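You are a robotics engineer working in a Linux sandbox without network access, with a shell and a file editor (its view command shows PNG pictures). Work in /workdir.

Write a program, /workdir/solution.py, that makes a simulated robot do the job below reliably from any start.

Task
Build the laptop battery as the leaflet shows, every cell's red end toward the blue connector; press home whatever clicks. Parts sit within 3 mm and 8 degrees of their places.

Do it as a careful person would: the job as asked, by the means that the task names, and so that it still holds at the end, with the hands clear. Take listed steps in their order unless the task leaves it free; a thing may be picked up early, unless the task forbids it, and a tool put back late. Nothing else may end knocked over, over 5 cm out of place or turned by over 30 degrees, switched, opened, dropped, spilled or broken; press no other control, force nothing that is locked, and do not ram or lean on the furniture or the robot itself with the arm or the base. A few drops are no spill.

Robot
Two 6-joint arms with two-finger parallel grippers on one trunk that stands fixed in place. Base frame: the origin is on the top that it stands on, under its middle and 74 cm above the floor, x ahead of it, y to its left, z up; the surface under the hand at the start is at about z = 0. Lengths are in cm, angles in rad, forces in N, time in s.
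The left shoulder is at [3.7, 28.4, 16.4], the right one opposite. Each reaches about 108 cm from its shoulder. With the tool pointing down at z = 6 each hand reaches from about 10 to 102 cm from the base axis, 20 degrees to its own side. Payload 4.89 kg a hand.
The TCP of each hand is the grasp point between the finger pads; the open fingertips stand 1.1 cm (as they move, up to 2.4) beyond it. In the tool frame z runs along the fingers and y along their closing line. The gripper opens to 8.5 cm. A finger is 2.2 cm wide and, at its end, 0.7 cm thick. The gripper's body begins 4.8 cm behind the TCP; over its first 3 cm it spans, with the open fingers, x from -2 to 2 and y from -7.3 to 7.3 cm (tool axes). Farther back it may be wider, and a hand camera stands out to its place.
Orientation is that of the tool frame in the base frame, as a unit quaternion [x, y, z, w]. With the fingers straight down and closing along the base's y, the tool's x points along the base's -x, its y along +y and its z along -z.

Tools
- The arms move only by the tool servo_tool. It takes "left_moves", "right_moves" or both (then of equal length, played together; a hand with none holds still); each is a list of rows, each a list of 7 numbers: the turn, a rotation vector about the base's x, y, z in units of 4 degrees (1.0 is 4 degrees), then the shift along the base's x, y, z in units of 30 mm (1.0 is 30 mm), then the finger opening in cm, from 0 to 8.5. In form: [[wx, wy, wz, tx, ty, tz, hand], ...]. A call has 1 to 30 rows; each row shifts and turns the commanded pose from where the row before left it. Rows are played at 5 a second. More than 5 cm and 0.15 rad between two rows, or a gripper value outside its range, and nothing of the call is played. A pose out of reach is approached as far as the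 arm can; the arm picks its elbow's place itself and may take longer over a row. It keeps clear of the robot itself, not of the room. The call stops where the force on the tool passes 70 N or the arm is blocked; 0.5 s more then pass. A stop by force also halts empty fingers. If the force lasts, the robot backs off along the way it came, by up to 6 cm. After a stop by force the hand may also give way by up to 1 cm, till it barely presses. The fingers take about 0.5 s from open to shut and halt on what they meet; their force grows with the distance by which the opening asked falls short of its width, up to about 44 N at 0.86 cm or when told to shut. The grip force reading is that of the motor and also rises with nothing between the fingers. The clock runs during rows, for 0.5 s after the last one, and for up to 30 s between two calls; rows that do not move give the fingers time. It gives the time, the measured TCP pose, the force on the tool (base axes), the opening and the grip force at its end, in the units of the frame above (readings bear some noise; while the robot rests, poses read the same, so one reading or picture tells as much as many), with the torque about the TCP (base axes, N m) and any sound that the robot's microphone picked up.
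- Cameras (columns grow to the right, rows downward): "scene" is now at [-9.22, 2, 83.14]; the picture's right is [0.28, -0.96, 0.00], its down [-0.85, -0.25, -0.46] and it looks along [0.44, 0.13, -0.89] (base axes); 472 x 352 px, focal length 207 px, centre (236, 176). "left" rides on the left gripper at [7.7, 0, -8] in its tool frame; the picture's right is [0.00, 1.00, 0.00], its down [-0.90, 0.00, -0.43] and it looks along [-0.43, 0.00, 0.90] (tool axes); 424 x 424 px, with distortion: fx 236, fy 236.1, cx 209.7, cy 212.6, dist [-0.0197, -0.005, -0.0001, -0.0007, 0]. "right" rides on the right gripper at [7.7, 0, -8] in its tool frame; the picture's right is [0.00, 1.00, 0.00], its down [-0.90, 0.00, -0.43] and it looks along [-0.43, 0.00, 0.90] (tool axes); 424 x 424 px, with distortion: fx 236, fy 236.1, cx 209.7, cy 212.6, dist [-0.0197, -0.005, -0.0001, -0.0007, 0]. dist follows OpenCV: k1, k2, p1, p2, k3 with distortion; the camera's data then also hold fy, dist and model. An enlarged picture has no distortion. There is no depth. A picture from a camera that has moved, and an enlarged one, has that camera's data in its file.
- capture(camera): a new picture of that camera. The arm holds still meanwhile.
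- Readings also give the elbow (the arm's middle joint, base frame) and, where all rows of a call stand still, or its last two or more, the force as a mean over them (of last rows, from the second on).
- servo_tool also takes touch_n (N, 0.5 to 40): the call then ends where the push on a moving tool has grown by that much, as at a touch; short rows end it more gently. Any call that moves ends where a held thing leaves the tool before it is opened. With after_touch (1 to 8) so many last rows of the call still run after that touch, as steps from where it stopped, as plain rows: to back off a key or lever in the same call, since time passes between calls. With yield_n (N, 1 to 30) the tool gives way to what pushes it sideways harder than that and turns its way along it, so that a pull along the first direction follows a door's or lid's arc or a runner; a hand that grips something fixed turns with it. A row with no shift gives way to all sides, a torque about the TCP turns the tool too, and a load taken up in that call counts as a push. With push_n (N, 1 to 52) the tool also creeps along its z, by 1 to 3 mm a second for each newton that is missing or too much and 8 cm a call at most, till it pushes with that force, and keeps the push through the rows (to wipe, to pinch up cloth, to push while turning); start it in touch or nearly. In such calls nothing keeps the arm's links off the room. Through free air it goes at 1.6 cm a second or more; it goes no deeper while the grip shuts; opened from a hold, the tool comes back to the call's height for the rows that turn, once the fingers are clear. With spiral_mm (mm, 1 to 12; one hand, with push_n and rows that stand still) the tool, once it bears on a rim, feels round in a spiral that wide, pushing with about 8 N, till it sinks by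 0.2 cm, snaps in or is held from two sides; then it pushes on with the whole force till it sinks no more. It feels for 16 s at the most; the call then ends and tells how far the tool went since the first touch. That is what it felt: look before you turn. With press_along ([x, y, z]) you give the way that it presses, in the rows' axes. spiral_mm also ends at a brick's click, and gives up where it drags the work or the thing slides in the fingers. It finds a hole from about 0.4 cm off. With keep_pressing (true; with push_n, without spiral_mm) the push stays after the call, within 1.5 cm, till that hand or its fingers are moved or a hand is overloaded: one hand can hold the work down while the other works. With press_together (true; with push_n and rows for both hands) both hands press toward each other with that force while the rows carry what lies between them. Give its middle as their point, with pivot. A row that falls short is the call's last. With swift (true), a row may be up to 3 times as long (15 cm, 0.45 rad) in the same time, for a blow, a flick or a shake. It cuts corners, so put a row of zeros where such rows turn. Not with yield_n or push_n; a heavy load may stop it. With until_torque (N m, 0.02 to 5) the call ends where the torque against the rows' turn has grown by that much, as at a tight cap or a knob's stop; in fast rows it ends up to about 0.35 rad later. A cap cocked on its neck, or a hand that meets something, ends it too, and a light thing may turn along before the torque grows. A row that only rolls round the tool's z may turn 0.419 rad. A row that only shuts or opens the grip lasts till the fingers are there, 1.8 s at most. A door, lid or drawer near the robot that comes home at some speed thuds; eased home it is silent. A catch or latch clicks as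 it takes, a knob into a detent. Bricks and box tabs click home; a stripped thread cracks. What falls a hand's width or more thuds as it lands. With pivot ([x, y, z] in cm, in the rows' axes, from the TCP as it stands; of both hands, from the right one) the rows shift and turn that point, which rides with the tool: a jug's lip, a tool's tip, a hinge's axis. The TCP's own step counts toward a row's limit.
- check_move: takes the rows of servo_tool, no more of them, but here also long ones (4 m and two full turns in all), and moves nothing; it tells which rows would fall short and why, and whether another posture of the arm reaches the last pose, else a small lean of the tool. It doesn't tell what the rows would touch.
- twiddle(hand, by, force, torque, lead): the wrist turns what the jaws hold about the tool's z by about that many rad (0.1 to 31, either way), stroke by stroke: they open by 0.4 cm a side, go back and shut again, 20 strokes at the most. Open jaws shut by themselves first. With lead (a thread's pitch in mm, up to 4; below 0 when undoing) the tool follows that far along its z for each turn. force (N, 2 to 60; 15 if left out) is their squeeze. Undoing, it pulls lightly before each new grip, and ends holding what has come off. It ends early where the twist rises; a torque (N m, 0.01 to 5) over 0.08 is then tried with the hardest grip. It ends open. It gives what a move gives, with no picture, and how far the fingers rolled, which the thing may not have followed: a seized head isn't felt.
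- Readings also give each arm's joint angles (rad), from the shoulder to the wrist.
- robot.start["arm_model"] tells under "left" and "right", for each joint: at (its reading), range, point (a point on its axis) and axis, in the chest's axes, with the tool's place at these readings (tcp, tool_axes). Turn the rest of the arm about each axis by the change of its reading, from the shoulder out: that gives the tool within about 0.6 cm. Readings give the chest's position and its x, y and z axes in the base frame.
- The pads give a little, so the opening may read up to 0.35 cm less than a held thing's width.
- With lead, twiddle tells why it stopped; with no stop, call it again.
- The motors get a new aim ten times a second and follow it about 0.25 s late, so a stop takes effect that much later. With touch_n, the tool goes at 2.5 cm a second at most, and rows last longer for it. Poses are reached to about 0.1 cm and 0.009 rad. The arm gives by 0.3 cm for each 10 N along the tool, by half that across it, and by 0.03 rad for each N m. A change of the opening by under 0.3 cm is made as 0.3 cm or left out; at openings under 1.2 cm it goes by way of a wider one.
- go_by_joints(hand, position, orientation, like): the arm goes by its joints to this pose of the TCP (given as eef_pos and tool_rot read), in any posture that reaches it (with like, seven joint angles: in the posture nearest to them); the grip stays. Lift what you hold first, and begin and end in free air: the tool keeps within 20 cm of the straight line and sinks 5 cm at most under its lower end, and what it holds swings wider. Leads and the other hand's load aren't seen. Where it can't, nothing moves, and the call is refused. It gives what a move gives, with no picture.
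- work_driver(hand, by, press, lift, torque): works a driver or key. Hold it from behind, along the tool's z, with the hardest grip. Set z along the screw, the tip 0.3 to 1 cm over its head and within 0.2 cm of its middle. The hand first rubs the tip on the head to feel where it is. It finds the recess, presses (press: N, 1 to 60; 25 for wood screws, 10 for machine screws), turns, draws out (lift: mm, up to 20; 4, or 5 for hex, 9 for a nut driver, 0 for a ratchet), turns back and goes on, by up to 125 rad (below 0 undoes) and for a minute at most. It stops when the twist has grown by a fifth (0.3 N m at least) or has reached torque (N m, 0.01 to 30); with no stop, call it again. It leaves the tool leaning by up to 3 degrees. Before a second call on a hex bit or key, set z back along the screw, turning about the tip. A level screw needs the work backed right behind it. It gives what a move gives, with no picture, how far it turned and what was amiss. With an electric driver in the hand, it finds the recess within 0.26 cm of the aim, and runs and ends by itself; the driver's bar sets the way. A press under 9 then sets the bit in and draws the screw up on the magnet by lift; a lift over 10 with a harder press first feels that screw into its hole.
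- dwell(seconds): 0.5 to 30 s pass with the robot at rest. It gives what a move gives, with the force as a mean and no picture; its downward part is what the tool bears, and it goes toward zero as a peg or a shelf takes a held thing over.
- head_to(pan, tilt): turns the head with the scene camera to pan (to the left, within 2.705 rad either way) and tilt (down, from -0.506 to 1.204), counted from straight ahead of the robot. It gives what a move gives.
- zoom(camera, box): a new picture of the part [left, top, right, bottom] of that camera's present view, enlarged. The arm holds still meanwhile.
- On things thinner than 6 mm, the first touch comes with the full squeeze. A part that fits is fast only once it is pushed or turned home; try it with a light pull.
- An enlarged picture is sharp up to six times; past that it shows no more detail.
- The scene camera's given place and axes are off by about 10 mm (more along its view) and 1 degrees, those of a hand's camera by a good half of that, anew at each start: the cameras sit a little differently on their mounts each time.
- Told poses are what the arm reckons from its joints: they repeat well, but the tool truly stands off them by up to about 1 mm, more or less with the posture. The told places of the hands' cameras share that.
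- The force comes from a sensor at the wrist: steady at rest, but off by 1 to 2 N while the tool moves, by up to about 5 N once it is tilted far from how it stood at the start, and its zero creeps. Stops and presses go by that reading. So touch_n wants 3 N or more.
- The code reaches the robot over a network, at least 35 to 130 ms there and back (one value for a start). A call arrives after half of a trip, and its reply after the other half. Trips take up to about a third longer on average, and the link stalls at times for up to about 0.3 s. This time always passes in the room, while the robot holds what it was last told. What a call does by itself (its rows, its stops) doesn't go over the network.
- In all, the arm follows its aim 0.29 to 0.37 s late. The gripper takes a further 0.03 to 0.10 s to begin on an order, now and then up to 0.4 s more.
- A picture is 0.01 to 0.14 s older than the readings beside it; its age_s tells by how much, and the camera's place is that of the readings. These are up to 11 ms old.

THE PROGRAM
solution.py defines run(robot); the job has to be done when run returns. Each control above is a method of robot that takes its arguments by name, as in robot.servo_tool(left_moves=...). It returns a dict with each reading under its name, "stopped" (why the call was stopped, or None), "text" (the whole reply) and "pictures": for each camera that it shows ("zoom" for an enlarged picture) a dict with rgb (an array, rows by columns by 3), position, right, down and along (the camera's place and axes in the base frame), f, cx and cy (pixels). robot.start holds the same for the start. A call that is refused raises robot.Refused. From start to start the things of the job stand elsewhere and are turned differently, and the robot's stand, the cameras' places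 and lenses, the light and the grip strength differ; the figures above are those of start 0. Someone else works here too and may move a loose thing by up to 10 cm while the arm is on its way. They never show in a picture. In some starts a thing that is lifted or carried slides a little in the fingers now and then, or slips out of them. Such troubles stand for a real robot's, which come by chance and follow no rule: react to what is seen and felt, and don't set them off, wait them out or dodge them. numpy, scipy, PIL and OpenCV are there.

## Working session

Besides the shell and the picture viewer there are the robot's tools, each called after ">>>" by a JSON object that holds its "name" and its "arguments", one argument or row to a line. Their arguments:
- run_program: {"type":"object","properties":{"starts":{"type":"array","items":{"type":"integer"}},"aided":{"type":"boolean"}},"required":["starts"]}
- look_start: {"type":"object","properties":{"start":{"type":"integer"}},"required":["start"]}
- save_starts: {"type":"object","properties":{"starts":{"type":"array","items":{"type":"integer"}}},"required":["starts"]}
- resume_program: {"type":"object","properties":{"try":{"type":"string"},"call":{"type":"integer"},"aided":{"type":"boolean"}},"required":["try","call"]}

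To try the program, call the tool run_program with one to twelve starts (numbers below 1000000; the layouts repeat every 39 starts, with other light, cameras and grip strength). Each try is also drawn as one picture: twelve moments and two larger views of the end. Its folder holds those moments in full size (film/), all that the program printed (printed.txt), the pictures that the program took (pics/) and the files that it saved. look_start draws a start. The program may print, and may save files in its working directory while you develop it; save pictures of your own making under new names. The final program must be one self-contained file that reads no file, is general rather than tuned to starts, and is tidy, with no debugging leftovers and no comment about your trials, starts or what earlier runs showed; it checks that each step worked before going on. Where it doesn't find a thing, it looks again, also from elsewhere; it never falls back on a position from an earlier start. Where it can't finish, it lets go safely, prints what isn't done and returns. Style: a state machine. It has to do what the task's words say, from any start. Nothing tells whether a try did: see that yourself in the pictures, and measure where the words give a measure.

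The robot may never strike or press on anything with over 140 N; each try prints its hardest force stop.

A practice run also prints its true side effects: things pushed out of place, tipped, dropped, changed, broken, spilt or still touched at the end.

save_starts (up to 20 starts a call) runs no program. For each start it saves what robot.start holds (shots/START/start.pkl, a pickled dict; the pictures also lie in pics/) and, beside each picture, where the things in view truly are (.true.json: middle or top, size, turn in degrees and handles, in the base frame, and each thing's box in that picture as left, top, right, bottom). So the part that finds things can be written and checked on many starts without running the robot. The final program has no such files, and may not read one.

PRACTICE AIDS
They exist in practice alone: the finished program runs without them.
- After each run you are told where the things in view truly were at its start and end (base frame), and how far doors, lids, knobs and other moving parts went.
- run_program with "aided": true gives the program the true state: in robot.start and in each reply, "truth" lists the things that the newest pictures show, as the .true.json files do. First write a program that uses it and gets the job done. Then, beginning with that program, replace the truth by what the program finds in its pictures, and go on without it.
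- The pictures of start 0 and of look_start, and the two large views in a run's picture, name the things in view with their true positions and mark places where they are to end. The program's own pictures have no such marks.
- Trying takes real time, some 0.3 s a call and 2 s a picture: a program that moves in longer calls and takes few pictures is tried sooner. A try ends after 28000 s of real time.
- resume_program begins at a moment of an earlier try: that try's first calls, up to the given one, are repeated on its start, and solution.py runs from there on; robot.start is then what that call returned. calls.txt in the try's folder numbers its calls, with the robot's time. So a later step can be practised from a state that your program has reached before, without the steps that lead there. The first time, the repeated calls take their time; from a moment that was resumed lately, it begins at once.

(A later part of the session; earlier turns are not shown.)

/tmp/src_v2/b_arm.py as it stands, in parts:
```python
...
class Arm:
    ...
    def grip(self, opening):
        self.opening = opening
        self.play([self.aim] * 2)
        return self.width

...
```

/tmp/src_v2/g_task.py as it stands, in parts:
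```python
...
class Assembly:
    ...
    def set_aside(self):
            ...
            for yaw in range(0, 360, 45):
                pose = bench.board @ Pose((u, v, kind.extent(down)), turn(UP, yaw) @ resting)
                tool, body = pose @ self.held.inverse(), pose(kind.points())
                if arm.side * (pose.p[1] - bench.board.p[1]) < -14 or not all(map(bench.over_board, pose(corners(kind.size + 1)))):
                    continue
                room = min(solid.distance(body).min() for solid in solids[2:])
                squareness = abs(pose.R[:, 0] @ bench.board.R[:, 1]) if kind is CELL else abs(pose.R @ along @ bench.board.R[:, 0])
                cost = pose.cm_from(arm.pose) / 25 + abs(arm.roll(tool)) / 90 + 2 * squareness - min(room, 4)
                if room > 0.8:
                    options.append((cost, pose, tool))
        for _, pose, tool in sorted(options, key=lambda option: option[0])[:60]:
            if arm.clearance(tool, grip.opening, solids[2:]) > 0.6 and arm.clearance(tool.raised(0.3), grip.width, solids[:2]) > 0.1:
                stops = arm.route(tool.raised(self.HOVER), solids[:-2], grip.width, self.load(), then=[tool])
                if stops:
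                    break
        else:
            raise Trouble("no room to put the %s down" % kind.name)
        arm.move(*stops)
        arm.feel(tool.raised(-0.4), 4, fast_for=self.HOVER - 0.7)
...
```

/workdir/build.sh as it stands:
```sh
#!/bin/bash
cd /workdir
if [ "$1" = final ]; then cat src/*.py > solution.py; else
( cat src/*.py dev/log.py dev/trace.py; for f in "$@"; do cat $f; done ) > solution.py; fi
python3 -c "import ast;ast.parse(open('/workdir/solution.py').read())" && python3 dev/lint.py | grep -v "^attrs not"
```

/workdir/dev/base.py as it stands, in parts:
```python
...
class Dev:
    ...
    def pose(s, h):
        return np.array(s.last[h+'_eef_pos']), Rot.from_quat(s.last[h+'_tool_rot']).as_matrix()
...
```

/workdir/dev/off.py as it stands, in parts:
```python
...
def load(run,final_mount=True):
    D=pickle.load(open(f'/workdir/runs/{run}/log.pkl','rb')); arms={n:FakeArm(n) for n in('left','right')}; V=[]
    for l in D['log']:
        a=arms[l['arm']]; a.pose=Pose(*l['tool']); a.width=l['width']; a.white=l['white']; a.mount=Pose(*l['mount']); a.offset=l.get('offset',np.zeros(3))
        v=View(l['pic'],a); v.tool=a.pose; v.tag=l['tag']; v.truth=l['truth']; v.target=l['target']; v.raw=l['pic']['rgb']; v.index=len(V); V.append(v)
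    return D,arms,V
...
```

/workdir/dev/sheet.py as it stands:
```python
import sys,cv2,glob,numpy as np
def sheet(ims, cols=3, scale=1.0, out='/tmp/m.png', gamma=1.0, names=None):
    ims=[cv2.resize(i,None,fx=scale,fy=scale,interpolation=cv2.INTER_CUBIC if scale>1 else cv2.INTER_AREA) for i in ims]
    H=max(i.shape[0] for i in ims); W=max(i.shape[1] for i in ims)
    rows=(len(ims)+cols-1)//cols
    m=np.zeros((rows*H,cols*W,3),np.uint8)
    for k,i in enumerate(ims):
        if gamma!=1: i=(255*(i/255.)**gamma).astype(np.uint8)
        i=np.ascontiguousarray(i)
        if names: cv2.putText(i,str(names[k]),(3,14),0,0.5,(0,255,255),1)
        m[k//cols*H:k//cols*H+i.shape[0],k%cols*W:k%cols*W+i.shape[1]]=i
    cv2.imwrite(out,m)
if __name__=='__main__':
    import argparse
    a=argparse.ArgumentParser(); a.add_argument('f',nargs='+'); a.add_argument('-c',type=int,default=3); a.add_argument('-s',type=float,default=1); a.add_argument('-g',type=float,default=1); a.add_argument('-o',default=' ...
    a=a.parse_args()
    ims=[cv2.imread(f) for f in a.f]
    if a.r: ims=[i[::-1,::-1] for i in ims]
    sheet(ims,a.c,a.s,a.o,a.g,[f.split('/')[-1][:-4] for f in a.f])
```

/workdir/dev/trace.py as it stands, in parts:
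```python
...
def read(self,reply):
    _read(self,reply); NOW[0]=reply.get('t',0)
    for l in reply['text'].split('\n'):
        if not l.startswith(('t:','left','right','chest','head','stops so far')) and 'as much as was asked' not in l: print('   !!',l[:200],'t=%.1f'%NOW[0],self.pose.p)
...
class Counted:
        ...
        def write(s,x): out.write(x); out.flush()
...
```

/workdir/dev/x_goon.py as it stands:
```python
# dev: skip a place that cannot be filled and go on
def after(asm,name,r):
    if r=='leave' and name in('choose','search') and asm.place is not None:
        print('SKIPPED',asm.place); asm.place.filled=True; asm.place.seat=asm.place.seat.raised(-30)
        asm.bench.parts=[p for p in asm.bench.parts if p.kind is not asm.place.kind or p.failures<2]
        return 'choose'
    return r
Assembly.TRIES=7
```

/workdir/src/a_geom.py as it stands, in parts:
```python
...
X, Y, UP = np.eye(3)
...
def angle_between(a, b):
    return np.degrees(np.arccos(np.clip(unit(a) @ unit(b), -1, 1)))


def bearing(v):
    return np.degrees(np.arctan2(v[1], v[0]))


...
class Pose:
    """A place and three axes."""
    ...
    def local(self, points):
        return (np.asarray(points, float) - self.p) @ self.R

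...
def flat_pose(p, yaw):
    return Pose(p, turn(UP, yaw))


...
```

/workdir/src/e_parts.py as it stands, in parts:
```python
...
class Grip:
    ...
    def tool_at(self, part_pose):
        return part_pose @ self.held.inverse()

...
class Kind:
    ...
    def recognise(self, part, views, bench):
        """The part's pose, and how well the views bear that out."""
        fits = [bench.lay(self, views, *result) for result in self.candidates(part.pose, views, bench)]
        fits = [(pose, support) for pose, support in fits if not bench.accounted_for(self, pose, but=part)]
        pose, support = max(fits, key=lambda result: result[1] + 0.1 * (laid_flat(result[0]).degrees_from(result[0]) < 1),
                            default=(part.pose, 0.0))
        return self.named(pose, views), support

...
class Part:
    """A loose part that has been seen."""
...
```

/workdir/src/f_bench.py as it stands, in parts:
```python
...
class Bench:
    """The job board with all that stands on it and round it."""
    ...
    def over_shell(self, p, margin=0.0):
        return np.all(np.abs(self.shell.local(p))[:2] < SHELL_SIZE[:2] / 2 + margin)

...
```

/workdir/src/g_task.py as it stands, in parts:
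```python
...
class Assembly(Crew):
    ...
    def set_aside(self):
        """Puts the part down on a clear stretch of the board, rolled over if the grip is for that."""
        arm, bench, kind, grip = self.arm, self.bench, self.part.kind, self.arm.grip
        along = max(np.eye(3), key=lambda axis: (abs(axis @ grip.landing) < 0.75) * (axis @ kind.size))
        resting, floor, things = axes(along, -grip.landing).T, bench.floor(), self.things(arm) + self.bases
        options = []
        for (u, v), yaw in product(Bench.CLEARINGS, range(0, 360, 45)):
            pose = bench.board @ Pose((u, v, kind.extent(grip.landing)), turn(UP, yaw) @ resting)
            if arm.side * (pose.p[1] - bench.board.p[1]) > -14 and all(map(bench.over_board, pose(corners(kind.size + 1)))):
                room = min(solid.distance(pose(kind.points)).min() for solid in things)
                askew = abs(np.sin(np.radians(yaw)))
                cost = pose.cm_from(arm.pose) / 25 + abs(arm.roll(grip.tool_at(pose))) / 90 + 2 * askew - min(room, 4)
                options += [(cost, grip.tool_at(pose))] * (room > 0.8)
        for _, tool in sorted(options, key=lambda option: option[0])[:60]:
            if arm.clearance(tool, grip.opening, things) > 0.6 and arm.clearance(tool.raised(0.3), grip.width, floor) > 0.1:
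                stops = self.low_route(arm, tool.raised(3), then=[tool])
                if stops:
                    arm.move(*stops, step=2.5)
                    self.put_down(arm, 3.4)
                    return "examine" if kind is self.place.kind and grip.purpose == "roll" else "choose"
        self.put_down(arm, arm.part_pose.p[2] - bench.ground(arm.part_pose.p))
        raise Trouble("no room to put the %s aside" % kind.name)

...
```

```bash
cd /workdir && cat > /tmp/t2.py <<'EOF'
exec(open('/workdir/dev/off.py').read())
import time
KEY={'cell':'green battery','upper shell':'upper battery','lower shell':'lower battery'}
rng=np.random.default_rng(0)
def truth_shell(V):
    for v in V:
        for t in v.truth:
            if 'lower battery' in t['name']: return flat_pose(np.array(t['centre'])*(1,1,0)+(0,0,1),t['yaw'])
for run in sys.argv[1:]:
    D,arms,V=load(run)
    S=truth_shell(V); b=Bench(S); b.leaflet_width=43
    groups=[]
    for v in V:
        if v.tag=='examine' and v.target is not None and not b.over_shell(v.target) or v.tag=='examine' and abs(abs(S.local(v.target)[0])-10)>0.5:
            if groups and groups[-1][-1].index==v.index-1 and np.linalg.norm(groups[-1][-1].target-v.target)<0.5: groups[-1].append(v)
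            else: groups.append([v])
    print(run)
    for g in groups:
        if len(g)<2: continue
        T=[(k,t) for k in LOOSE_KINDS for v in g for t in v.truth if KEY.get(k.name,k.name) in t['name']]
        if not T: continue
        k,t=min(T,key=lambda kt:np.linalg.norm(np.array(kt[1]['centre'])-g[0].target))
        F=[f for f in D['fits'] if f['state']=='examine' and f['views'] and f['views'][0]==g[0].index and f['kind']==k.name]
        if not F: continue
        part=Part(k,Pose(g[0].target,F[0]['start'][1])); b.parts=[part]
        t0=time.time(); pose,s=k.recognise(part,g,b)
        d=pose.p-np.array(t['centre'])
        print('  %-16s v%d+%d %s sup %.2f d%s yaw %.0f/%d tilt %.0f/%d %.1fs'%(k.name,g[0].index,len(g),g[0].arm.name[0],s,d,bearing(pose.R[:,0]),t['yaw'],angle_between(pose.R[:,2],UP),t['tilt'],time.time()-t0))
EOF
python3 /tmp/t2.py 018_start0 018_start5 018_start12 018_start17 2>&1 | tail -150
```

```text
018_start0
  contact plate    v26+3 r sup 0.68 d[0.03 0.09 0.  ] yaw 90/-90 tilt 0/0 0.9s
  contact plate    v35+3 r sup 0.67 d[ 0.03  0.09 -0.02] yaw 90/-90 tilt 0/0 0.9s
  contact plate    v44+3 r sup 0.60 d[ 0.03  0.07 -0.02] yaw 90/-90 tilt 0/0 0.9s
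  contact plate    v53+3 r sup 0.62 d[ 0.01  0.08 -0.03] yaw 90/-90 tilt 0/0 0.9s
  cell             v64+2 l sup 0.83 d[-0.02 -0.01  0.06] yaw -90/-90 tilt 0/0 0.1s
  cell             v72+2 l sup 0.84 d[-0.05  0.01  0.05] yaw -90/-90 tilt 0/0 0.1s
  cell             v80+2 l sup 0.78 d[-0.03  0.03  0.03] yaw 90/90 tilt 0/0 0.1s
  cell             v88+2 l sup 0.85 d[-0.08  0.    0.11] yaw -61/-61 tilt 2/3 0.1s
  cell             v96+2 l sup 0.85 d[-0.07 -0.01  0.04] yaw 113/113 tilt 0/1 0.1s
  thermal fuse     v113+3 r sup 0.93 d[ 0.04  0.06 -0.06] yaw -36/-35 tilt 90/90 0.3s
  thermal fuse     v117+3 r sup 0.88 d[ 0.01  0.05 -0.02] yaw 1/180 tilt 0/0 0.3s
  connector        v126+3 r sup 0.86 d[0.03 0.1  0.03] yaw 16/6 tilt 90/90 0.4s
  connector        v130+3 r sup 0.95 d[0.05 0.12 0.04] yaw -90/90 tilt 0/0 0.4s
  protection board v139+2 r sup 0.72 d[ 0.05  0.12 -0.06] yaw -90/-90 tilt 0/0 0.3s
  cell clamp       v147+2 r sup 0.87 d[ 0.03  0.09 -0.02] yaw -82/-82 tilt 0/0 0.4s
  upper shell      v156+2 r sup 0.71 d[0.03 7.05 0.04] yaw -90/-90 tilt 0/0 0.1s
  cell clamp       v161+2 r sup 0.89 d[ 0.03  0.08 -0.01] yaw -100/-100 tilt 0/0 0.4s
  cell clamp       v186+2 r sup 0.93 d[ 0.01  0.15 -0.03] yaw 110/-69 tilt 2/2 0.3s
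  cell clamp       v192+2 r sup 0.94 d[0.08 0.17 0.  ] yaw 152/-29 tilt 1/4 0.3s
  cell clamp       v195+2 r sup 0.90 d[-0.01  0.15 -0.01] yaw 90/90 tilt 0/0 0.4s
  cell clamp       v203+2 r sup 0.93 d[-0.    0.1  -0.01] yaw 94/-86 tilt 0/0 0.4s
018_start5
  contact plate    v26+3 r sup 0.66 d[ 0.16 -0.06  0.  ] yaw 90/-90 tilt 0/0 1.0s
  contact plate    v35+3 r sup 0.61 d[ 0.17 -0.06  0.01] yaw 90/-90 tilt 0/0 0.9s
  contact plate    v44+3 r sup 0.60 d[ 0.15 -0.06 -0.01] yaw 90/-90 tilt 0/0 0.9s
  contact plate    v53+3 r sup 0.53 d[ 0.14 -0.05  0.01] yaw 90/-90 tilt 0/0 0.9s
  cell             v64+2 l sup 0.86 d[0.01 0.02 0.04] yaw -90/-90 tilt 0/0 0.1s
  cell             v72+2 l sup 0.83 d[-0.01  0.04  0.02] yaw 122/122 tilt 0/0 0.2s
  cell             v80+2 l sup 0.85 d[0.01 0.05 0.01] yaw -36/-36 tilt 0/0 0.2s
  cell             v88+2 l sup 0.85 d[-0.   -0.02  0.03] yaw -159/-159 tilt 0/0 0.1s
  cell             v102+2 l sup 0.83 d[-0.02  0.02 -0.01] yaw -26/-26 tilt 0/0 0.1s
  thermal fuse     v150+3 r sup 0.88 d[ 0.16 -0.1  -0.05] yaw 179/-1 tilt 90/90 0.3s
  thermal fuse     v154+3 r sup 0.88 d[ 0.17 -0.07  0.02] yaw 0/-180 tilt 0/0 0.4s
  connector        v163+3 r sup 0.87 d[ 0.17 -0.08  0.02] yaw 1/147 tilt 90/90 0.4s
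  connector        v167+3 r sup 0.89 d[ 0.12 -0.04  0.04] yaw -90/-90 tilt 0/0 0.4s
  protection board v176+2 r sup 0.63 d[ 0.22 -0.04 -0.06] yaw -90/-90 tilt 0/0 0.1s
  cell clamp       v184+2 r sup 0.93 d[ 0.16 -0.05 -0.03] yaw -82/-82 tilt 0/0 0.4s
  cell clamp       v192+2 r sup 0.92 d[ 0.17 -0.06 -0.02] yaw -100/-100 tilt 0/0 0.4s
  cell clamp       v200+2 r sup 0.88 d[ 0.17 -0.02 -0.02] yaw -86/-86 tilt 0/0 0.4s
  upper shell      v208+2 r sup 0.79 d[ 0.16 -0.01  0.06] yaw -90/-90 tilt 0/0 0.1s
018_start12
  contact plate    v26+3 r sup 0.66 d[ 0.06 -0.07 -0.02] yaw 90/-90 tilt 0/0 0.9s
  contact plate    v35+3 r sup 0.68 d[ 0.06 -0.07 -0.04] yaw 90/-90 tilt 0/0 0.9s
  contact plate    v44+3 r sup 0.64 d[ 0.07 -0.09 -0.02] yaw 90/-90 tilt 0/0 0.9s
  contact plate    v53+3 r sup 0.59 d[ 0.06 -0.11 -0.01] yaw 90/-90 tilt 0/0 0.9s
  cell             v64+2 l sup 0.89 d[0.05 0.03 0.03] yaw 97/96 tilt 0/0 0.1s
  cell             v67+2 l sup 0.00 d[ 2.25 -5.5  -0.  ] yaw 99/97 tilt 0/56 0.1s
  cell             v70+2 l sup 0.83 d[0.05 0.02 0.01] yaw -88/-88 tilt 0/0 0.1s
  cell             v78+2 l sup 0.88 d[ 3.34  2.39 -0.06] yaw 97/108 tilt 0/40 0.2s
  cell             v86+2 l sup 0.88 d[0.03 0.01 0.04] yaw 97/97 tilt 0/56 0.1s
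  cell             v94+2 l sup 0.83 d[0.06 0.04 0.02] yaw 64/64 tilt 0/0 0.1s
  cell             v102+2 l sup 0.78 d[0.04 0.01 0.02] yaw -32/-33 tilt 0/0 0.2s
  thermal fuse     v116+3 r sup 0.86 d[ 0.04 -0.09 -0.08] yaw -171/-171 tilt 90/90 0.3s
  thermal fuse     v120+3 r sup 0.91 d[ 0.05 -0.04 -0.01] yaw 0/0 tilt 180/180 0.3s
  thermal fuse     v124+3 r sup 0.90 d[ 0.09 -0.02 -0.05] yaw 0/0 tilt 90/90 0.3s
  thermal fuse     v128+3 r sup 0.94 d[ 0.09 -0.09 -0.01] yaw 0/0 tilt 0/0 0.4s
  connector        v137+3 r sup 0.90 d[ 0.04 -0.04 -0.02] yaw -38/-33 tilt 90/90 0.4s
  connector        v141+3 r sup 0.87 d[ 0.05 -0.06 -0.01] yaw 21/2 tilt 90/90 0.4s
  connector        v145+3 r sup 0.91 d[ 0.02 -0.02  0.02] yaw -90/-90 tilt 0/0 0.4s
  protection board v154+2 r sup 0.67 d[ 0.02 -0.03 -0.06] yaw -90/-90 tilt 0/0 0.3s
  protection board v157+2 r sup 0.68 d[ 0.03 -0.01 -0.06] yaw -90/-90 tilt 0/0 0.3s
  protection board v160+2 r sup 0.67 d[ 0.03 -0.02 -0.07] yaw -90/-90 tilt 0/0 0.3s
  protection board v163+2 r sup 0.67 d[ 0.02 -0.02 -0.07] yaw 90/-90 tilt 0/0 0.3s
  protection board v166+2 r sup 0.84 d[ 0.1  -0.03 -0.09] yaw -90/-90 tilt 4/0 0.3s
  protection board v169+2 r sup 0.68 d[ 0.   -0.02 -0.06] yaw 90/-90 tilt 0/0 0.3s
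  protection board v172+2 r sup 0.83 d[ 0.09 -0.04 -0.14] yaw -90/-90 tilt 3/0 0.3s
  cell clamp       v175+2 r sup 0.82 d[ 0.04 -0.07 -0.02] yaw 98/-82 tilt 0/0 0.4s
  cell clamp       v183+2 r sup 0.85 d[ 0.03 -0.06 -0.01] yaw -100/-100 tilt 0/0 0.4s
  cell clamp       v191+2 r sup 0.85 d[ 0.06 -0.09 -0.02] yaw -86/-86 tilt 0/0 0.4s
  upper shell      v199+2 r sup 0.88 d[-0.   -0.14  0.03] yaw 93/93 tilt 0/0 0.1s
018_start17
  contact plate    v39+3 r sup 0.84 d[ 0.08 -0.08 -0.05] yaw -90/-90 tilt 0/0 0.9s
  contact plate    v48+3 r sup 0.58 d[ 0.09 -0.06 -0.  ] yaw 90/-90 tilt 0/0 0.9s
  contact plate    v57+3 r sup 0.52 d[ 0.07 -0.07 -0.06] yaw 90/-90 tilt 0/0 0.8s
  contact plate    v66+3 r sup 0.50 d[ 0.09 -0.06 -0.05] yaw 90/-90 tilt 0/0 0.8s
  cell             v77+2 l sup 0.92 d[0.02 0.01 0.01] yaw -168/-167 tilt 3/2 0.1s
  cell             v83+2 l sup 0.82 d[0.01 0.   0.03] yaw -128/-128 tilt 0/5 0.1s
  cell             v91+2 l sup 0.82 d[0.01 0.01 0.01] yaw 131/132 tilt 0/0 0.1s
  cell             v99+2 l sup 0.76 d[0.03 0.   0.  ] yaw -90/-90 tilt 0/0 0.1s
  cell             v107+2 l sup 0.78 d[ 0.01 -0.   -0.  ] yaw -1/-1 tilt 0/0 0.2s
  cell             v110+2 l sup 0.00 d[5.71 4.5  0.  ] yaw -1/-93 tilt 0/0 0.1s
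  cell             v113+2 l sup 0.89 d[ 0.02 -0.03  0.03] yaw -93/-93 tilt 0/0 0.1s
  cell             v119+2 l sup 0.89 d[0.05 0.01 0.01] yaw -93/-93 tilt 0/22 0.1s
  cell             v127+2 l sup 0.74 d[ 0.06 -0.01  0.  ] yaw 71/71 tilt 0/45 0.1s
  cell             v135+2 l sup 0.84 d[-0.02 -0.03  0.1 ] yaw -115/-115 tilt 17/17 0.1s
  thermal fuse     v145+3 r sup 0.87 d[ 0.11 -0.01 -0.07] yaw 98/98 tilt 90/90 0.3s
  thermal fuse     v149+3 r sup 0.91 d[ 0.09 -0.03 -0.06] yaw 180/180 tilt 90/90 0.3s
  thermal fuse     v153+3 r sup 0.89 d[ 0.04 -0.03 -0.02] yaw 1/-179 tilt 0/0 0.4s
  connector        v162+3 r sup 0.76 d[ 0.11 -0.03 -0.1 ] yaw -178/0 tilt 121/121 0.3s
  connector        v166+3 r sup 0.88 d[ 0.06 -0.09 -0.03] yaw -21/-13 tilt 90/90 0.3s
  connector        v170+3 r sup 0.95 d[ 0.04 -0.07  0.  ] yaw -90/-90 tilt 0/0 0.4s
  protection board v179+2 r sup 0.76 d[ 0.18 -0.1  -0.12] yaw -90/-90 tilt 4/0 0.3s
  upper shell      v187+2 r sup 0.52 d[ 0.09  8.5  -0.01] yaw -90/-90 tilt 0/0 0.1s
  cell clamp       v192+2 r sup 0.87 d[ 0.09 -0.07 -0.04] yaw -82/-82 tilt 0/0 0.4s
  cell clamp       v200+2 r sup 0.86 d[ 0.08 -0.06 -0.03] yaw -100/-100 tilt 0/0 0.4s
  cell clamp       v208+2 r sup 0.91 d[ 0.08 -0.07 -0.02] yaw 94/-86 tilt 0/0 0.4s
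  upper shell      v213+2 r sup 0.51 d[ 0.08  8.3  -0.  ] yaw -90/-90 tilt 0/0 0.1s
  cell clamp       v218+2 r sup 0.87 d[ 0.06 -0.08 -0.01] yaw 95/-86 tilt 52/50 0.2s
  upper shell      v220+2 r sup 0.53 d[0.09 8.34 0.01] yaw -90/-90 tilt 0/0 0.1s
  upper shell      v225+2 r sup 0.53 d[0.1  8.29 0.01] yaw -90/-90 tilt 0/0 0.1s
  upper shell      v230+2 r sup 0.52 d[0.09 8.33 0.  ] yaw -90/-90 tilt 0/0 0.1s
  upper shell      v235+2 r sup 0.53 d[0.09 8.31 0.01] yaw -90/-90 tilt 0/0 0.1s
  upper shell      v240+2 r sup 0.71 d[0.08 0.03 0.05] yaw -90/-90 tilt 0/0 0.1s
```

```bash
cd /workdir && grep -n -B3 -A8 "v\[156" runs/018_start0/trace.txt | head -40; grep -n -B3 -A6 "v\[187" runs/018_start17/trace.txt | head -30;  grep -n -B2 -A5 "v\[157, \|v\[166, " runs/018_start12/trace.txt | head -40
```

```text
249-   take_in v153 {'shell': -2}
250-[examine] t=795 call=700 cell clamp [-5.71 -0.25]
251-   #181 wer shell v[154, 155] sup 0.51 [29.9   5.33  0.97] y-89.9 t0.0 d[0.  0.1 0. ] w[ 0. -0.  0.] T[29.9, 5.5, 2.2] y-90 t0
252:   recognise ell clamp v[156, 157] #182 sup 0.54 [38.33 13.09  2.83] y180.0 t3.6 R2[ 0.06 -0.    1.  ] T[32.3, -1.9, 2.9] y-90 t90
253:   #183 per shell v[156, 157] sup 0.85 [39.54  5.78  1.84] y-89.9 t0.6 d[ 0.05  0.17 -0.01] w[0.  0.6 0.1] T[39.5, 5.5, 1.8] y-90 t0
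254-   plan right move cost 10.4 open 4.50 roll -46 z[-0.06  0.   -1.  ]
255-[pick] t=804 call=713 
256-   #184 ell clamp v[158] sup 0.48 [38.32 13.11  2.84] y-179.8 t3.6 d[-0.01  0.02  0.  ] w[-0.   0.   0.2] T[32.3, -1.9, 2.9] y-90 t90
257-pick: the fingers missed the cell clamp
258-[recover] t=812 call=718 
259-[examine] t=816 call=720 cell clamp [-5.71 -0.25]
260-   #185 wer shell v[159, 160] sup 0.52 [29.89  5.28  0.97] y-89.9 t0.0 d[-0.01 -0.05  0.  ] w[ 0. -0.  0.] T[29.9, 5.5, 2.2] y-90 t0
261-   recognise ell clamp v[161, 162] #187 sup 0.89 [ 31.54 -17.62   1.97] y-99.8 t0.0 R2[-0. -0.  1.] T[31.5, -17.7, 2.0] y-100 t0
302-   #226 ion board v[183, 186] sup 0.69 [32.37  6.41  2.17] y-90.0 t2.6 d[-0.06  0.11  0.06] w[ 2.6 -0.2  0.1] T[32.2, 6.5, 2.2] y-90 t0
303-   JUDGE protection board sup 0.69 off [-0.06  0.11  0.06] deg 2.6 standing 0.00 home False
304-[examine] t=932 call=770 cell clamp [-5.71 -0.25]
305:   recognise ell clamp v[187, 188] #227 sup 0.55 [39.3  13.83  2.92] y-90.3 t7.0 R2[0.   0.12 0.99] 
306:   #228 per shell v[187, 188] sup 0.73 [39.61  5.6   1.73] y-90.0 t0.2 d[-0.02  0.08  0.11] w[-0.4  1.2 -0.2] T[39.5, 5.5, 1.8] y-90 t0
307-   plan right fit cost 0.4 open 2.70 roll -49 z[ 0.12 -0.   -0.99]
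308-[pick] t=936 call=777 
309-   #229 ell clamp v[189] sup 0.62 [39.31 13.8   2.93] y-90.6 t7.0 d[ 0.01 -0.03  0.  ] w[-0.  -0.  -0.3] 
310-pick: the fingers missed the cell clamp
311-[recover] t=943 call=782 
312-[examine] t=946 call=784 cell clamp [-5.71 -0.25]
269-The protection board has moved.
270-[examine] t=835 call=676 protection board [-0.89  2.31]
271:   recognise ion board v[157, 158] #206 sup 0.72 [26.89 10.5   1.84] y-89.9 t0.0 R2[-0.  0.  1.] T[26.8, 10.5, 2.0] y-90 t0
272-   plan right fit cost 0.3 open 1.30 roll 35 z[ 0.  0. -1.]
273-[pick] t=840 call=683 
274-   #207 ion board v[159] sup 0.82 [26.85 10.77  1.85] y-89.8 t0.0 d[-0.04  0.26  0.  ] w[0.  0.  0.1] T[26.8, 10.5, 2.0] y-90 t0
275-The protection board has moved.
276-[examine] t=844 call=685 protection board [-0.89  2.31]
--
287-The protection board has moved.
288-[examine] t=862 call=703 protection board [-0.89  2.31]
289:   recognise ion board v[166, 167] #215 sup 0.70 [26.91 10.46  1.85] y-89.9 t0.0 R2[-0.  0.  1.] T[26.8, 10.5, 2.0] y-90 t0
290-   plan right fit cost 0.3 open 1.30 roll 35 z[ 0.  0. -1.]
291-[pick] t=867 call=710 
292-   #216 ion board v[168] sup 0.84 [26.85 10.77  1.85] y-89.8 t0.0 d[-0.06  0.31  0.  ] w[0.  0.  0.2] T[26.8, 10.5, 2.0] y-90 t0
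293-The protection board has moved.
294-[examine] t=871 call=712 protection board [-0.89  2.31]
```

```bash
cd /workdir && python3 - <<'EOF'
s=open('src/g_task.py').read()
s=s.replace("""                options += [(cost, grip.tool_at(pose))] * (room > 0.8)
""","""                if room > 0.8:
                    options.append((cost, grip.tool_at(pose)))
""")
open('src/g_task.py','w').write(s)
EOF
./build.sh dev/x_goon.py
```

```text
unused globals []
attrs never used []
lines 2134 longest 149
```

>>> {"name": "run_program", "arguments": {
  "starts": [0,5,12,17],
  "aided": true
}}

```text
start 0: the program ran to its end; ended at 478 s after 372 calls; force stops 0; side effects: none; picture: runs/019_start0/film.png
truly, at the start (base frame, cm): green battery cell middle [22.8, 23.7, 1.9], turned 90.0 degrees; green battery cell middle [42.9, 32.9, 1.9], turned 113.0 degrees; green battery cell middle [28.2, 23.7, 1.9], turned -90.0 degrees; green battery cell middle [22.6, 34.4, 2.1], turned -61.0 degrees; green battery cell middle [33.6, 23.7, 1.9], turned -90.0 degrees; protection board middle [21.8, 5.5, 2.0], turned -90.0 degrees; cell clamp middle [31.5, -12.5, 2.0], turned -82.0 degrees; cell clamp middle [31.5, -17.7, 2.0], turned -100.0 degrees; cell clamp middle [31.5, -22.9, 2.0], turned -86.0 degrees; connector block middle [42.4, -8.7, 1.6], turned 77.0 degrees; thermal fuse middle [42.3, -28.1, 1.4], turned -35.0 degrees; upper battery shell middle [39.5, 5.5, 1.8], turned -90.0 degrees; battery leaflet middle [56.2, 3.6, 13.3], turned -91.0 degrees; lower battery shell middle [29.8, 5.5, 2.2], turned -90.0 degrees; grey job board middle [30.3, 5.5, 1.0], turned -90.0 degrees; orange cloth middle [28.8, -53.1, 1.7], its own corners [[26.4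, -49.2, 0.1], [21.1, -56.9, 0.3], [31.8, -61.6, 0.1], [39.6, -44.0, 0.1]], 29% lying open
truly, at the end (base frame, cm): contact plate middle [29.5, 9.7, 2.1], turned -90.0 degrees; contact plate middle [29.6, 3.0, 2.1], turned -90.0 degrees; contact plate middle [23.3, -23.4, 1.9], turned -90.0 degrees; green battery cell middle [26.5, 47.6, 0.9], turned -158.0 degrees; green battery cell middle [22.8, 23.7, 1.9], turned 90.0 degrees; green battery cell middle [42.9, 32.9, 1.9], turned 113.0 degrees; green battery cell middle [28.2, 23.7, 1.9], turned -90.0 degrees; green battery cell middle [22.6, 34.4, 2.1], turned -61.0 degrees; green battery cell middle [33.6, 23.7, 1.9], turned -90.0 degrees; protection board middle [21.8, 5.5, 2.0], turned -90.0 degrees; cell clamp middle [31.5, -12.5, 2.0], turned -82.0 degrees; cell clamp middle [31.5, -17.7, 2.0], turned -100.0 degrees; cell clamp middle [31.5, -22.9, 2.0], turned -86.0 degrees; connector block middle [42.4, -8.7, 1.6], turned 70.0 degrees; thermal fuse middle [42.3, -28.1, 1.4], turned -35.0 degrees; upper battery shell middle [39.5, 5.5, 1.8], turned -90.0 degrees
real 703 s | 3 seen, off: ['2:plate[-0.1  0.1  0. ] y0 t10'] | 108 notes: leave: no free way for the left arm | leave: no free way for the left arm | leave: no free way for the left arm | Not done: protection board at (-0.9, 2.3) cm from the shell's middle;

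start 5: the program ran to its end; ended at 1589 s after 1201 calls; force stops 1, the hardest at 83 N; side effects: none; picture: runs/019_start5/film.png
truly, at the start (base frame, cm): green battery cell middle [32.5, 42.9, 1.9], turned -159.0 degrees; green battery cell middle [33.2, 28.7, 1.9], turned -90.0 degrees; green battery cell middle [45.5, 42.9, 1.9], turned -26.0 degrees; green battery cell middle [40.6, 32.2, 1.9], turned 122.0 degrees; cell clamp middle [36.5, -7.5, 2.0], turned -82.0 degrees; cell clamp middle [36.5, -12.7, 2.0], turned -100.0 degrees; cell clamp middle [36.5, -17.9, 2.0], turned -86.0 degrees; connector block middle [47.1, -9.2, 1.6], turned 118.0 degrees; thermal fuse middle [47.5, -20.2, 1.4], turned -1.0 degrees; upper battery shell middle [44.5, 10.5, 1.8], turned -90.0 degrees; battery leaflet middle [61.2, 3.4, 13.3], turned -91.0 degrees; lower battery shell middle [34.8, 10.5, 2.2], turned -90.0 degrees; grey job board middle [35.3, 10.5, 1.0], turned -90.0 degrees
truly, at the end (base frame, cm): green battery cell middle [33.6, 18.5, 2.1], turned -90.0 degrees; green battery cell middle [35.8, 18.4, 2.1], turned -90.0 degrees; green battery cell middle [33.6, 4.8, 2.1], turned -90.0 degrees; green battery cell middle [35.7, 11.6, 2.1], turned -90.0 degrees; connector block middle [35.5, -0.2, 2.5], turned -91.0 degrees; upper battery shell middle [34.9, 10.6, 2.8], turned -90.0 degrees
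real 2262 s | 17 seen, off: ['3:plate[-0.2 -0.   0. ] y-1 t0'] | 8 notes: press: the right arm was stopped: stopped in row 2 (right hand): the f | press: the right arm fell short | press: the right arm fell short | The battery is built.

start 12: the program ran to its end; ended at 4229 s after 3117 calls; force stops 7, the hardest at 83 N; side effects: none; picture: runs/019_start12/film.png
truly, at the start (base frame, cm): green battery cell middle [38.5, 31.5, 2.0], turned 109.0 degrees; green battery cell middle [47.4, 42.3, 1.9], turned -33.0 degrees; green battery cell middle [44.2, 28.5, 1.9], turned 96.0 degrees; connector block middle [48.2, -7.0, 1.6], turned -33.0 degrees; thermal fuse middle [41.6, -26.7, 0.4], turned -171.0 degrees; upper battery shell middle [46.0, 10.7, 1.8], turned 93.0 degrees; battery leaflet middle [62.0, 12.4, 13.3], turned -87.0 degrees; lower battery shell middle [34.8, 10.5, 2.2], turned -90.0 degrees; grey job board middle [35.3, 10.5, 1.0], turned -90.0 degrees
truly, at the end (base frame, cm): contact plate middle [35.6, 22.6, 2.1], turned -88.0 degrees; contact plate middle [35.8, 15.7, 2.1], turned -89.0 degrees; contact plate middle [35.9, 8.9, 2.1], turned -89.0 degrees; contact plate middle [36.0, 1.0, 2.1], turned -74.0 degrees; green battery cell middle [34.8, 12.3, 2.1], turned -89.0 degrees; green battery cell middle [37.0, 12.3, 2.1], turned -89.0 degrees; green battery cell middle [34.5, 19.1, 2.1], turned -89.0 degrees; green battery cell middle [34.9, 5.5, 2.1], turned -89.0 degrees; green battery cell middle [36.8, 19.1, 2.1], turned -89.0 degrees; protection board middle [38.5, 12.3, 2.2], turned -89.0 degrees; cell clamp middle [35.7, 17.1, 3.2], turned -89.0 degrees; cell clamp middle [35.9, 10.3, 3.2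], turned -91.0 degrees; cell clamp middle [36.5, 4.4, 2.6], turned 103.0 degrees; connector block middle [46.6, -6.2, 2.1], turned 1.0 degrees; thermal fuse middle [35.0, -3.3, 1.7], turned -95.0 degrees; upper battery shell middle [47.3, 11.7, 1.8], turned 94.0 degrees
real 7181 s | 16 seen, off: ['0:plate[ 0.  -0.1  0. ] y1 t12', '3:plate[ 0.8 -0.   0. ] y15 t80', '6:cell[0.1 0.  0.6] y0 t44', '9:cell[ 0.1 -0.   0.5] y0 t18', '10: fuse[ 0.2 -0.   0.2] y-1 t25', '11:ector[ 0.6 -0.1  0.6] y0 t8', '12:board[-0.1  0.1  0.1] y0 t10', '15:clamp[-1.1  0.5 -0.6] y12 t44'] | 49 notes: examine: the shell is not where it was | The upper shell at (0.0, 0.0) cm from the shell's middle could not be  | SKIPPED upper shell at (0.0, 0.0) cm from the shell's middle | The battery is built.

start 17: the program ran to its end; ended at 1246 s after 973 calls; force stops 0; side effects: none; picture: runs/019_start17/film.png
truly, at the start (base frame, cm): green battery cell middle [18.9, 31.7, 1.9], turned -90.0 degrees; green battery cell middle [42.9, 32.1, 1.9], turned -1.0 degrees; green battery cell middle [24.6, 35.6, 1.9], turned 71.0 degrees; green battery cell middle [30.0, 26.3, 2.2], turned -168.0 degrees; green battery cell middle [34.4, 40.2, 1.7], turned -114.0 degrees; green battery cell middle [40.7, 26.4, 1.9], turned 132.0 degrees; protection board middle [21.8, 5.5, 2.0], turned -90.0 degrees; connector block middle [44.8, 7.1, 1.1], turned 1.0 degrees; thermal fuse middle [49.7, -23.5, 0.4], turned 98.0 degrees; upper battery shell middle [39.5, 5.5, 1.8], turned -90.0 degrees; battery leaflet middle [57.3, 2.0, 13.3], turned -90.0 degrees; lower battery shell middle [29.8, 5.5, 2.2], turned -90.0 degrees; grey job board middle [30.3, 5.5, 1.0], turned -90.0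 degrees
truly, at the end (base frame, cm): contact plate middle [23.3, -12.0, 1.9], turned -90.0 degrees; contact plate middle [23.3, -15.8, 1.9], turned -90.0 degrees; contact plate middle [23.3, -19.6, 1.9], turned -90.0 degrees; contact plate middle [23.3, -23.4, 1.9], turned -90.0 degrees; green battery cell middle [28.6, 13.3, 2.1], turned -90.0 degrees; green battery cell middle [30.8, 13.0, 2.1], turned -90.0 degrees; green battery cell middle [28.6, -0.5, 2.1], turned -90.0 degrees; green battery cell middle [30.8, 6.2, 2.1], turned -90.0 degrees; connector block middle [30.5, -5.3, 2.5], turned -90.0 degrees; upper battery shell middle [29.9, 5.6, 2.8], turned -90.0 degrees
real 1652 s | 12 seen, off: ['4:cell[ 0.3 -0.   0. ] y0 t0'] | 47 notes: The cell clamp is not where it was expected. | press: the right arm fell short | press: the right arm fell short | The battery is built.
```

```bash
cd /workdir; sed -n 1,110p runs/019_start0/trace.txt | cut -c1-210
```

```text
[survey] t=0 call=0 
[calibrate] t=6 call=5 
   mount left [6, 6, 6, 6, 6, 6, 6] rms 0.010 [29.73  5.52  1.09] y-89.89
   mount right [6, 6, 6, 6, 6, 6, 6] rms 0.011 [29.81  5.62  0.99] y-90.06
[take_stock] t=54 call=54 
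   take_in v20 {'cell': 6, ' fuse': 1, 'ector': 1, 'board': 1, 'shell': 1}
   take_in v21 {'cell': 6, ' fuse': 1}
   take_in v22 {'cell': 6}
   take_in v23 {'cell': 1}
   take_in v24 {}
   leaflet [46.22  3.74  0.09] 43.0 clutter [array([ 31.14, -47.2 ,   2.09])] offset [-0.08 -0.1   0.09]
   plate [ 23.2 -23.4   1.9] 89; plate [ 23.2 -19.6   1.9] 90; plate [ 23.2 -15.8   1.9] 90; plate [ 23.2 -12.    1.9] 90; clamp [ 31.5 -17.7   2.1] -100; clamp [ 31.5 -12.5   2.1] -82; clamp [ 31.5 -22.9   2.1
[examine] t=63 call=67 contact plate [-11.32  -0.25]
   #12 wer shell v[25, 26] sup 0.46 [29.64  5.34  1.09] y-90.6 t0.0 d[-0.09 -0.18  0.  ] w[-0.  -0.  -0.7] T[29.8, 5.5, 2.2] y-90 t0
   recognise act plate v[27, 28, 29] #27 sup 0.70 [ 23.21 -12.     1.96] y89.9 t0.0 R2[ 0. -0.  1.] T[23.3, -12.0, 1.9] y-90 t0
   plan right fit cost 0.0 open 5.60 roll 52 z[ 0.  0. -1.] 1.7s
[pick] t=80 call=83 
   #28 act plate v[30] sup 0.88 [ 23.23 -11.98   1.96] y89.9 t0.0 d[ 0.02  0.02 -0.  ] w[-0.   0.   0.1] T[23.3, -12.0, 1.9] y-90 t0
   take w 4.56 (4.60) F [-0.7  0.2  0.2]
[insert] t=96 call=90 
   !! stopped in row 10 (right hand): the held thing left the tool; the commanded pose is now the measured one t=98.6 [24.29  8.04  8.16]
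insert: the part slipped out of the fingers
[recover] t=99 call=92 
   feel (20,) free left [-0.01 -0.03  0.03] F [-1.  -0.1 -0.4] w 0.6 
[examine] t=104 call=95 contact plate [-11.32  -0.25]
   #29 wer shell v[31, 32] sup 0.59 [29.76  5.36  1.09] y-90.0 t0.0 d[0.12 0.02 0.  ] w[-0.  -0.   0.6] T[29.8, 5.5, 2.2] y-90 t0
   recognise act plate v[33, 34, 35] #34 sup 0.82 [23.43  4.35  2.32] y-4.7 t88.1 R2[0.89 0.46 0.03] T[23.5, 4.3, 2.2] y-5 t92
   plan right move cost 10.6 open 2.80 roll -61 z[-0.   -0.03 -1.  ] 0.9s
[pick] t=119 call=111 
   #35 act plate v[36] sup 0.82 [23.4   4.33  2.32] y-4.6 t88.1 d[-0.04 -0.01  0.  ] w[-0.  -0.   0.1] T[23.5, 4.3, 2.2] y-5 t92
   take w 1.80 (1.80) F [-0.9 -0.4  0.6]
[set_aside] t=132 call=120 
   feel (4,) touch left [-0.03 -0.11  0.45] F [-1.2  0.5 -0.4] w 1.8 
[examine] t=146 call=127 contact plate [-11.32  -0.25]
   recognise act plate v[37, 38, 39] #41 sup 0.75 [19.77 -5.84  1.21] y-156.9 t90.0 R2[ 1. -0.  0.] T[19.8, -5.9, 1.1] y81 t90
   plan right pass cost 3.0 open 2.80 roll 41 z[-0. -0. -1.] grounded 1.1s
[pick] t=168 call=140 
   #42 act plate v[40] sup 0.79 [19.75 -5.78  1.21] y149.2 t90.0 d[-0.02  0.06  0.  ] w[-0.  -0.  -0.1] T[19.8, -5.9, 1.1] y81 t90
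   feel (4,) touch left [-0.01 -0.02  0.27] F [-1.2  0.6  0.3] w 2.83 
   take w 1.75 (1.80) F [ 0.1 -0.3  4.5]
[hand_over] t=186 call=150 
   #43 act plate v[41, 42] sup 0.69 [ 37.83 -11.9    5.84] y-89.4 t37.7 d[ 0.02  0.15 -0.04] w[-0.5  0.3 -0.3] T[37.9, -12.0, 5.7] y-90 t38
   plan left fit cost 0.0 open 5.60 roll -48 z[ 0.01 -0.61 -0.79] 0.6s
[pick] t=198 call=159 
   #44 act plate v[43] sup 0.78 [ 37.8  -11.89   5.83] y-89.1 t37.8 d[-0.03  0.01 -0.01] w[-0.   0.   0.3] T[37.9, -12.0, 5.7] y-90 t38
   take w 4.56 (4.60) F [ 1.  -1.5 -0.4]
[insert] t=217 call=171 
   #45 act plate v[44] sup 0.79 [29.51 16.67  4.59] y-89.8 t0.2 d[0.06 0.   0.04] w[ 0.  -0.4 -0. ] T[29.5, 16.6, 4.4] y-91 t1
   #46 act plate v[44] sup 0.79 [29.5  16.61  4.51] y-89.8 t0.2 d[-0.   -0.01  0.13] w[ 0. -0.  0.] T[29.5, 16.6, 4.4] y-91 t1
   HOLD act plate truth-expected (tool axes) [-0.01  0.06  0.22] tilt 1; taken [ 0.01  0.07 -0.02]
   feel (4,) touch left [-0.05 -0.08  1.12] F [ 0.9 -0.1  1.3] w 4.56  in shell [ 0.06 -0.05  0.86]
   feel (4,) touch left [0.02 0.   0.45] F [ 0.2 -0.5  1. ] w 4.56  in shell [ 0.01 -0.09  0.19]
[press] t=237 call=183 
   heights [] snapped False
[check] t=237 call=183 
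   #47 wer shell v[45, 46] sup 0.60 [29.71  5.28  1.09] y-89.8 t0.0 d[-0.05 -0.08  0.  ] w[ 0.  -0.   0.2] T[29.8, 5.5, 2.2] y-90 t0
   #48 act plate v[47] sup 0.86 [29.38 16.64  2.19] y-90.7 t0.0 d[-0.04 -0.04 -0.  ] w[-0.  -0.  -0.9] T[29.4, 16.6, 2.1] y-91 t0
[examine] t=246 call=192 contact plate [-4.32 -0.25]
   recognise act plate v[48, 49, 50] #63 sup 0.70 [ 23.23 -15.82   1.97] y89.9 t0.0 R2[ 0. -0.  1.] T[23.3, -15.8, 1.9] y-90 t0
   plan right fit cost 0.0 open 5.60 roll 58 z[ 0.  0. -1.] 1.6s
[pick] t=262 call=206 
   #64 act plate v[51] sup 0.90 [ 23.24 -15.77   1.97] y90.0 t0.0 d[ 0.01  0.04 -0.  ] w[-0.   0.   0.1] T[23.3, -15.8, 1.9] y-90 t0
   take w 4.56 (4.60) F [-1.   0.2  0.3]
[insert] t=280 call=215 
   #65 act plate v[52] sup 0.73 [29.5   9.61  4.62] y90.2 t0.4 d[0.03 0.   0.02] w[-0.   0.4 -0. ] T[29.6, 9.6, 4.5] y-90 t0
   #66 act plate v[52] sup 0.73 [29.49  9.63  4.58] y90.2 t0.8 d[0.01 0.01 0.05] w[-0.   0.8 -0. ] T[29.6, 9.6, 4.5] y-90 t0
   HOLD act plate truth-expected (tool axes) [ 0.04 -0.13  0.12] tilt 0; taken [-0.01 -0.03 -0.01]
   feel (4,) touch left [-0.    0.11  1.03] F [-1.   0.7  0.2] w 4.56  in shell [-0.11  0.01  0.77]
   feel (4,) touch left [-0.01 -0.    1.17] F [-0.7  0.6 -0.1] w 4.56  in shell [ 0.01 -0.13  0.91]
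   feel (4,) touch left [ 0.04 -0.05  1.17] F [-0.8  0.   0.6] w 4.56  in shell [0.06 0.16 0.91]
   feel (4,) touch left [0.04 0.06 0.26] F [-0.7  0.5  0.8] w 4.56  in shell [-0.17  0.03 -0.  ]
[press] t=309 call=233 
   heights [] snapped False
[check] t=309 call=233 
   #67 wer shell v[53, 54] sup 0.59 [29.73  5.28  1.09] y-90.0 t0.0 d[0.02 0.   0.  ] w[-0.  -0.  -0.2] T[29.8, 5.4, 2.2] y-90 t0
   #68 act plate v[55] sup 0.99 [29.44  9.71  2.19] y89.9 t0.0 d[ 0.12  0.04 -0.  ] w[ 0.   0.  -0.1] T[29.5, 9.7, 2.1] y-90 t0
[examine] t=317 call=242 contact plate [ 2.54 -0.25]
   recognise act plate v[56, 57, 58] #83 sup 0.70 [ 23.23 -19.62   1.98] y89.9 t0.0 R2[-0. -0.  1.] T[23.3, -19.6, 1.9] y-90 t0
   plan right fit cost 0.0 open 5.60 roll 65 z[ 0. -0. -1.] 1.6s
[pick] t=330 call=254 
   #84 act plate v[59] sup 0.90 [ 23.22 -19.58   1.98] y89.9 t0.0 d[-0.01  0.04 -0.  ] w[-0.   0.   0.1] T[23.3, -19.6, 1.9] y-90 t0
   take w 4.56 (4.60) F [-1.   0.4  0. ]
[insert] t=348 call=263 
   #85 act plate v[60] sup 0.72 [29.53  2.73  4.61] y89.9 t0.2 d[0.02 0.   0.  ] w[ 0.   0.3 -0. ] T[29.6, 2.7, 4.5] y-90 t0
   #86 act plate v[60] sup 0.71 [29.53  2.73  4.61] y89.9 t0.2 d[0.01 0.   0.01] w[ 0.   0.2 -0. ] T[29.6, 2.7, 4.5] y-90 t0
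   HOLD act plate truth-expected (tool axes) [ 0.06 -0.1   0.1 ] tilt 0; taken [ 0.02 -0.04 -0.02]
   feel (4,) touch left [0.01 0.07 0.52] F [-1.2  1.5 -0.1] w 4.56  in shell [-0.08  0.01  0.26]
[press] t=364 call=273 
   heights [] snapped False
[check] t=364 call=273 
   #87 wer shell v[61, 62] sup 0.63 [29.73  5.27  1.09] y-89.9 t0.0 d[-0.   -0.01  0.  ] w[-0. -0.  0.] T[29.8, 5.4, 2.2] y-90 t0
   #88 act plate v[63] sup 0.91 [29.74  3.18  2.19] y90.0 t0.0 d[ 0.45 -0.26 -0.  ] w[ 0.  0. -0.] T[29.6, 3.0, 2.1] y-90 t10
The contact plate is not home.
[examine] t=375 call=285 contact plate [ 2.54 -0.25]
   recognise act plate v[64, 65, 66] #88 sup 0.00 [29.74  3.18  2.19] y90.0 t0.0 R2[-0.  0.  1.] T[29.6, 3.0, 2.1] y-90 t10
The contact plate is not where it was expected.
[search] t=384 call=294 contact plate [ 2.54 -0.25]
   take_in v67 {'plate': 1}
   take_in v68 {'plate': 1}
   take_in v69 {'plate': 1}
   take_in v70 {'plate': 1}
   take_in v71 {'plate': 1}
   take_in v72 {'plate': 1}
   take_in v73 {'plate': 1}
   take_in v74 {'plate': 1}
   take_in v75 {'plate': 1, 'clamp': -1}
   take_in v76 {'plate': 1, 'clamp': -1}
   take_in v77 {'plate': 1, 'clamp': -1}
   take_in v78 {'plate': 1, 'clamp': -1}
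   take_in v79 {'plate': 1, 'clamp': -1}
```

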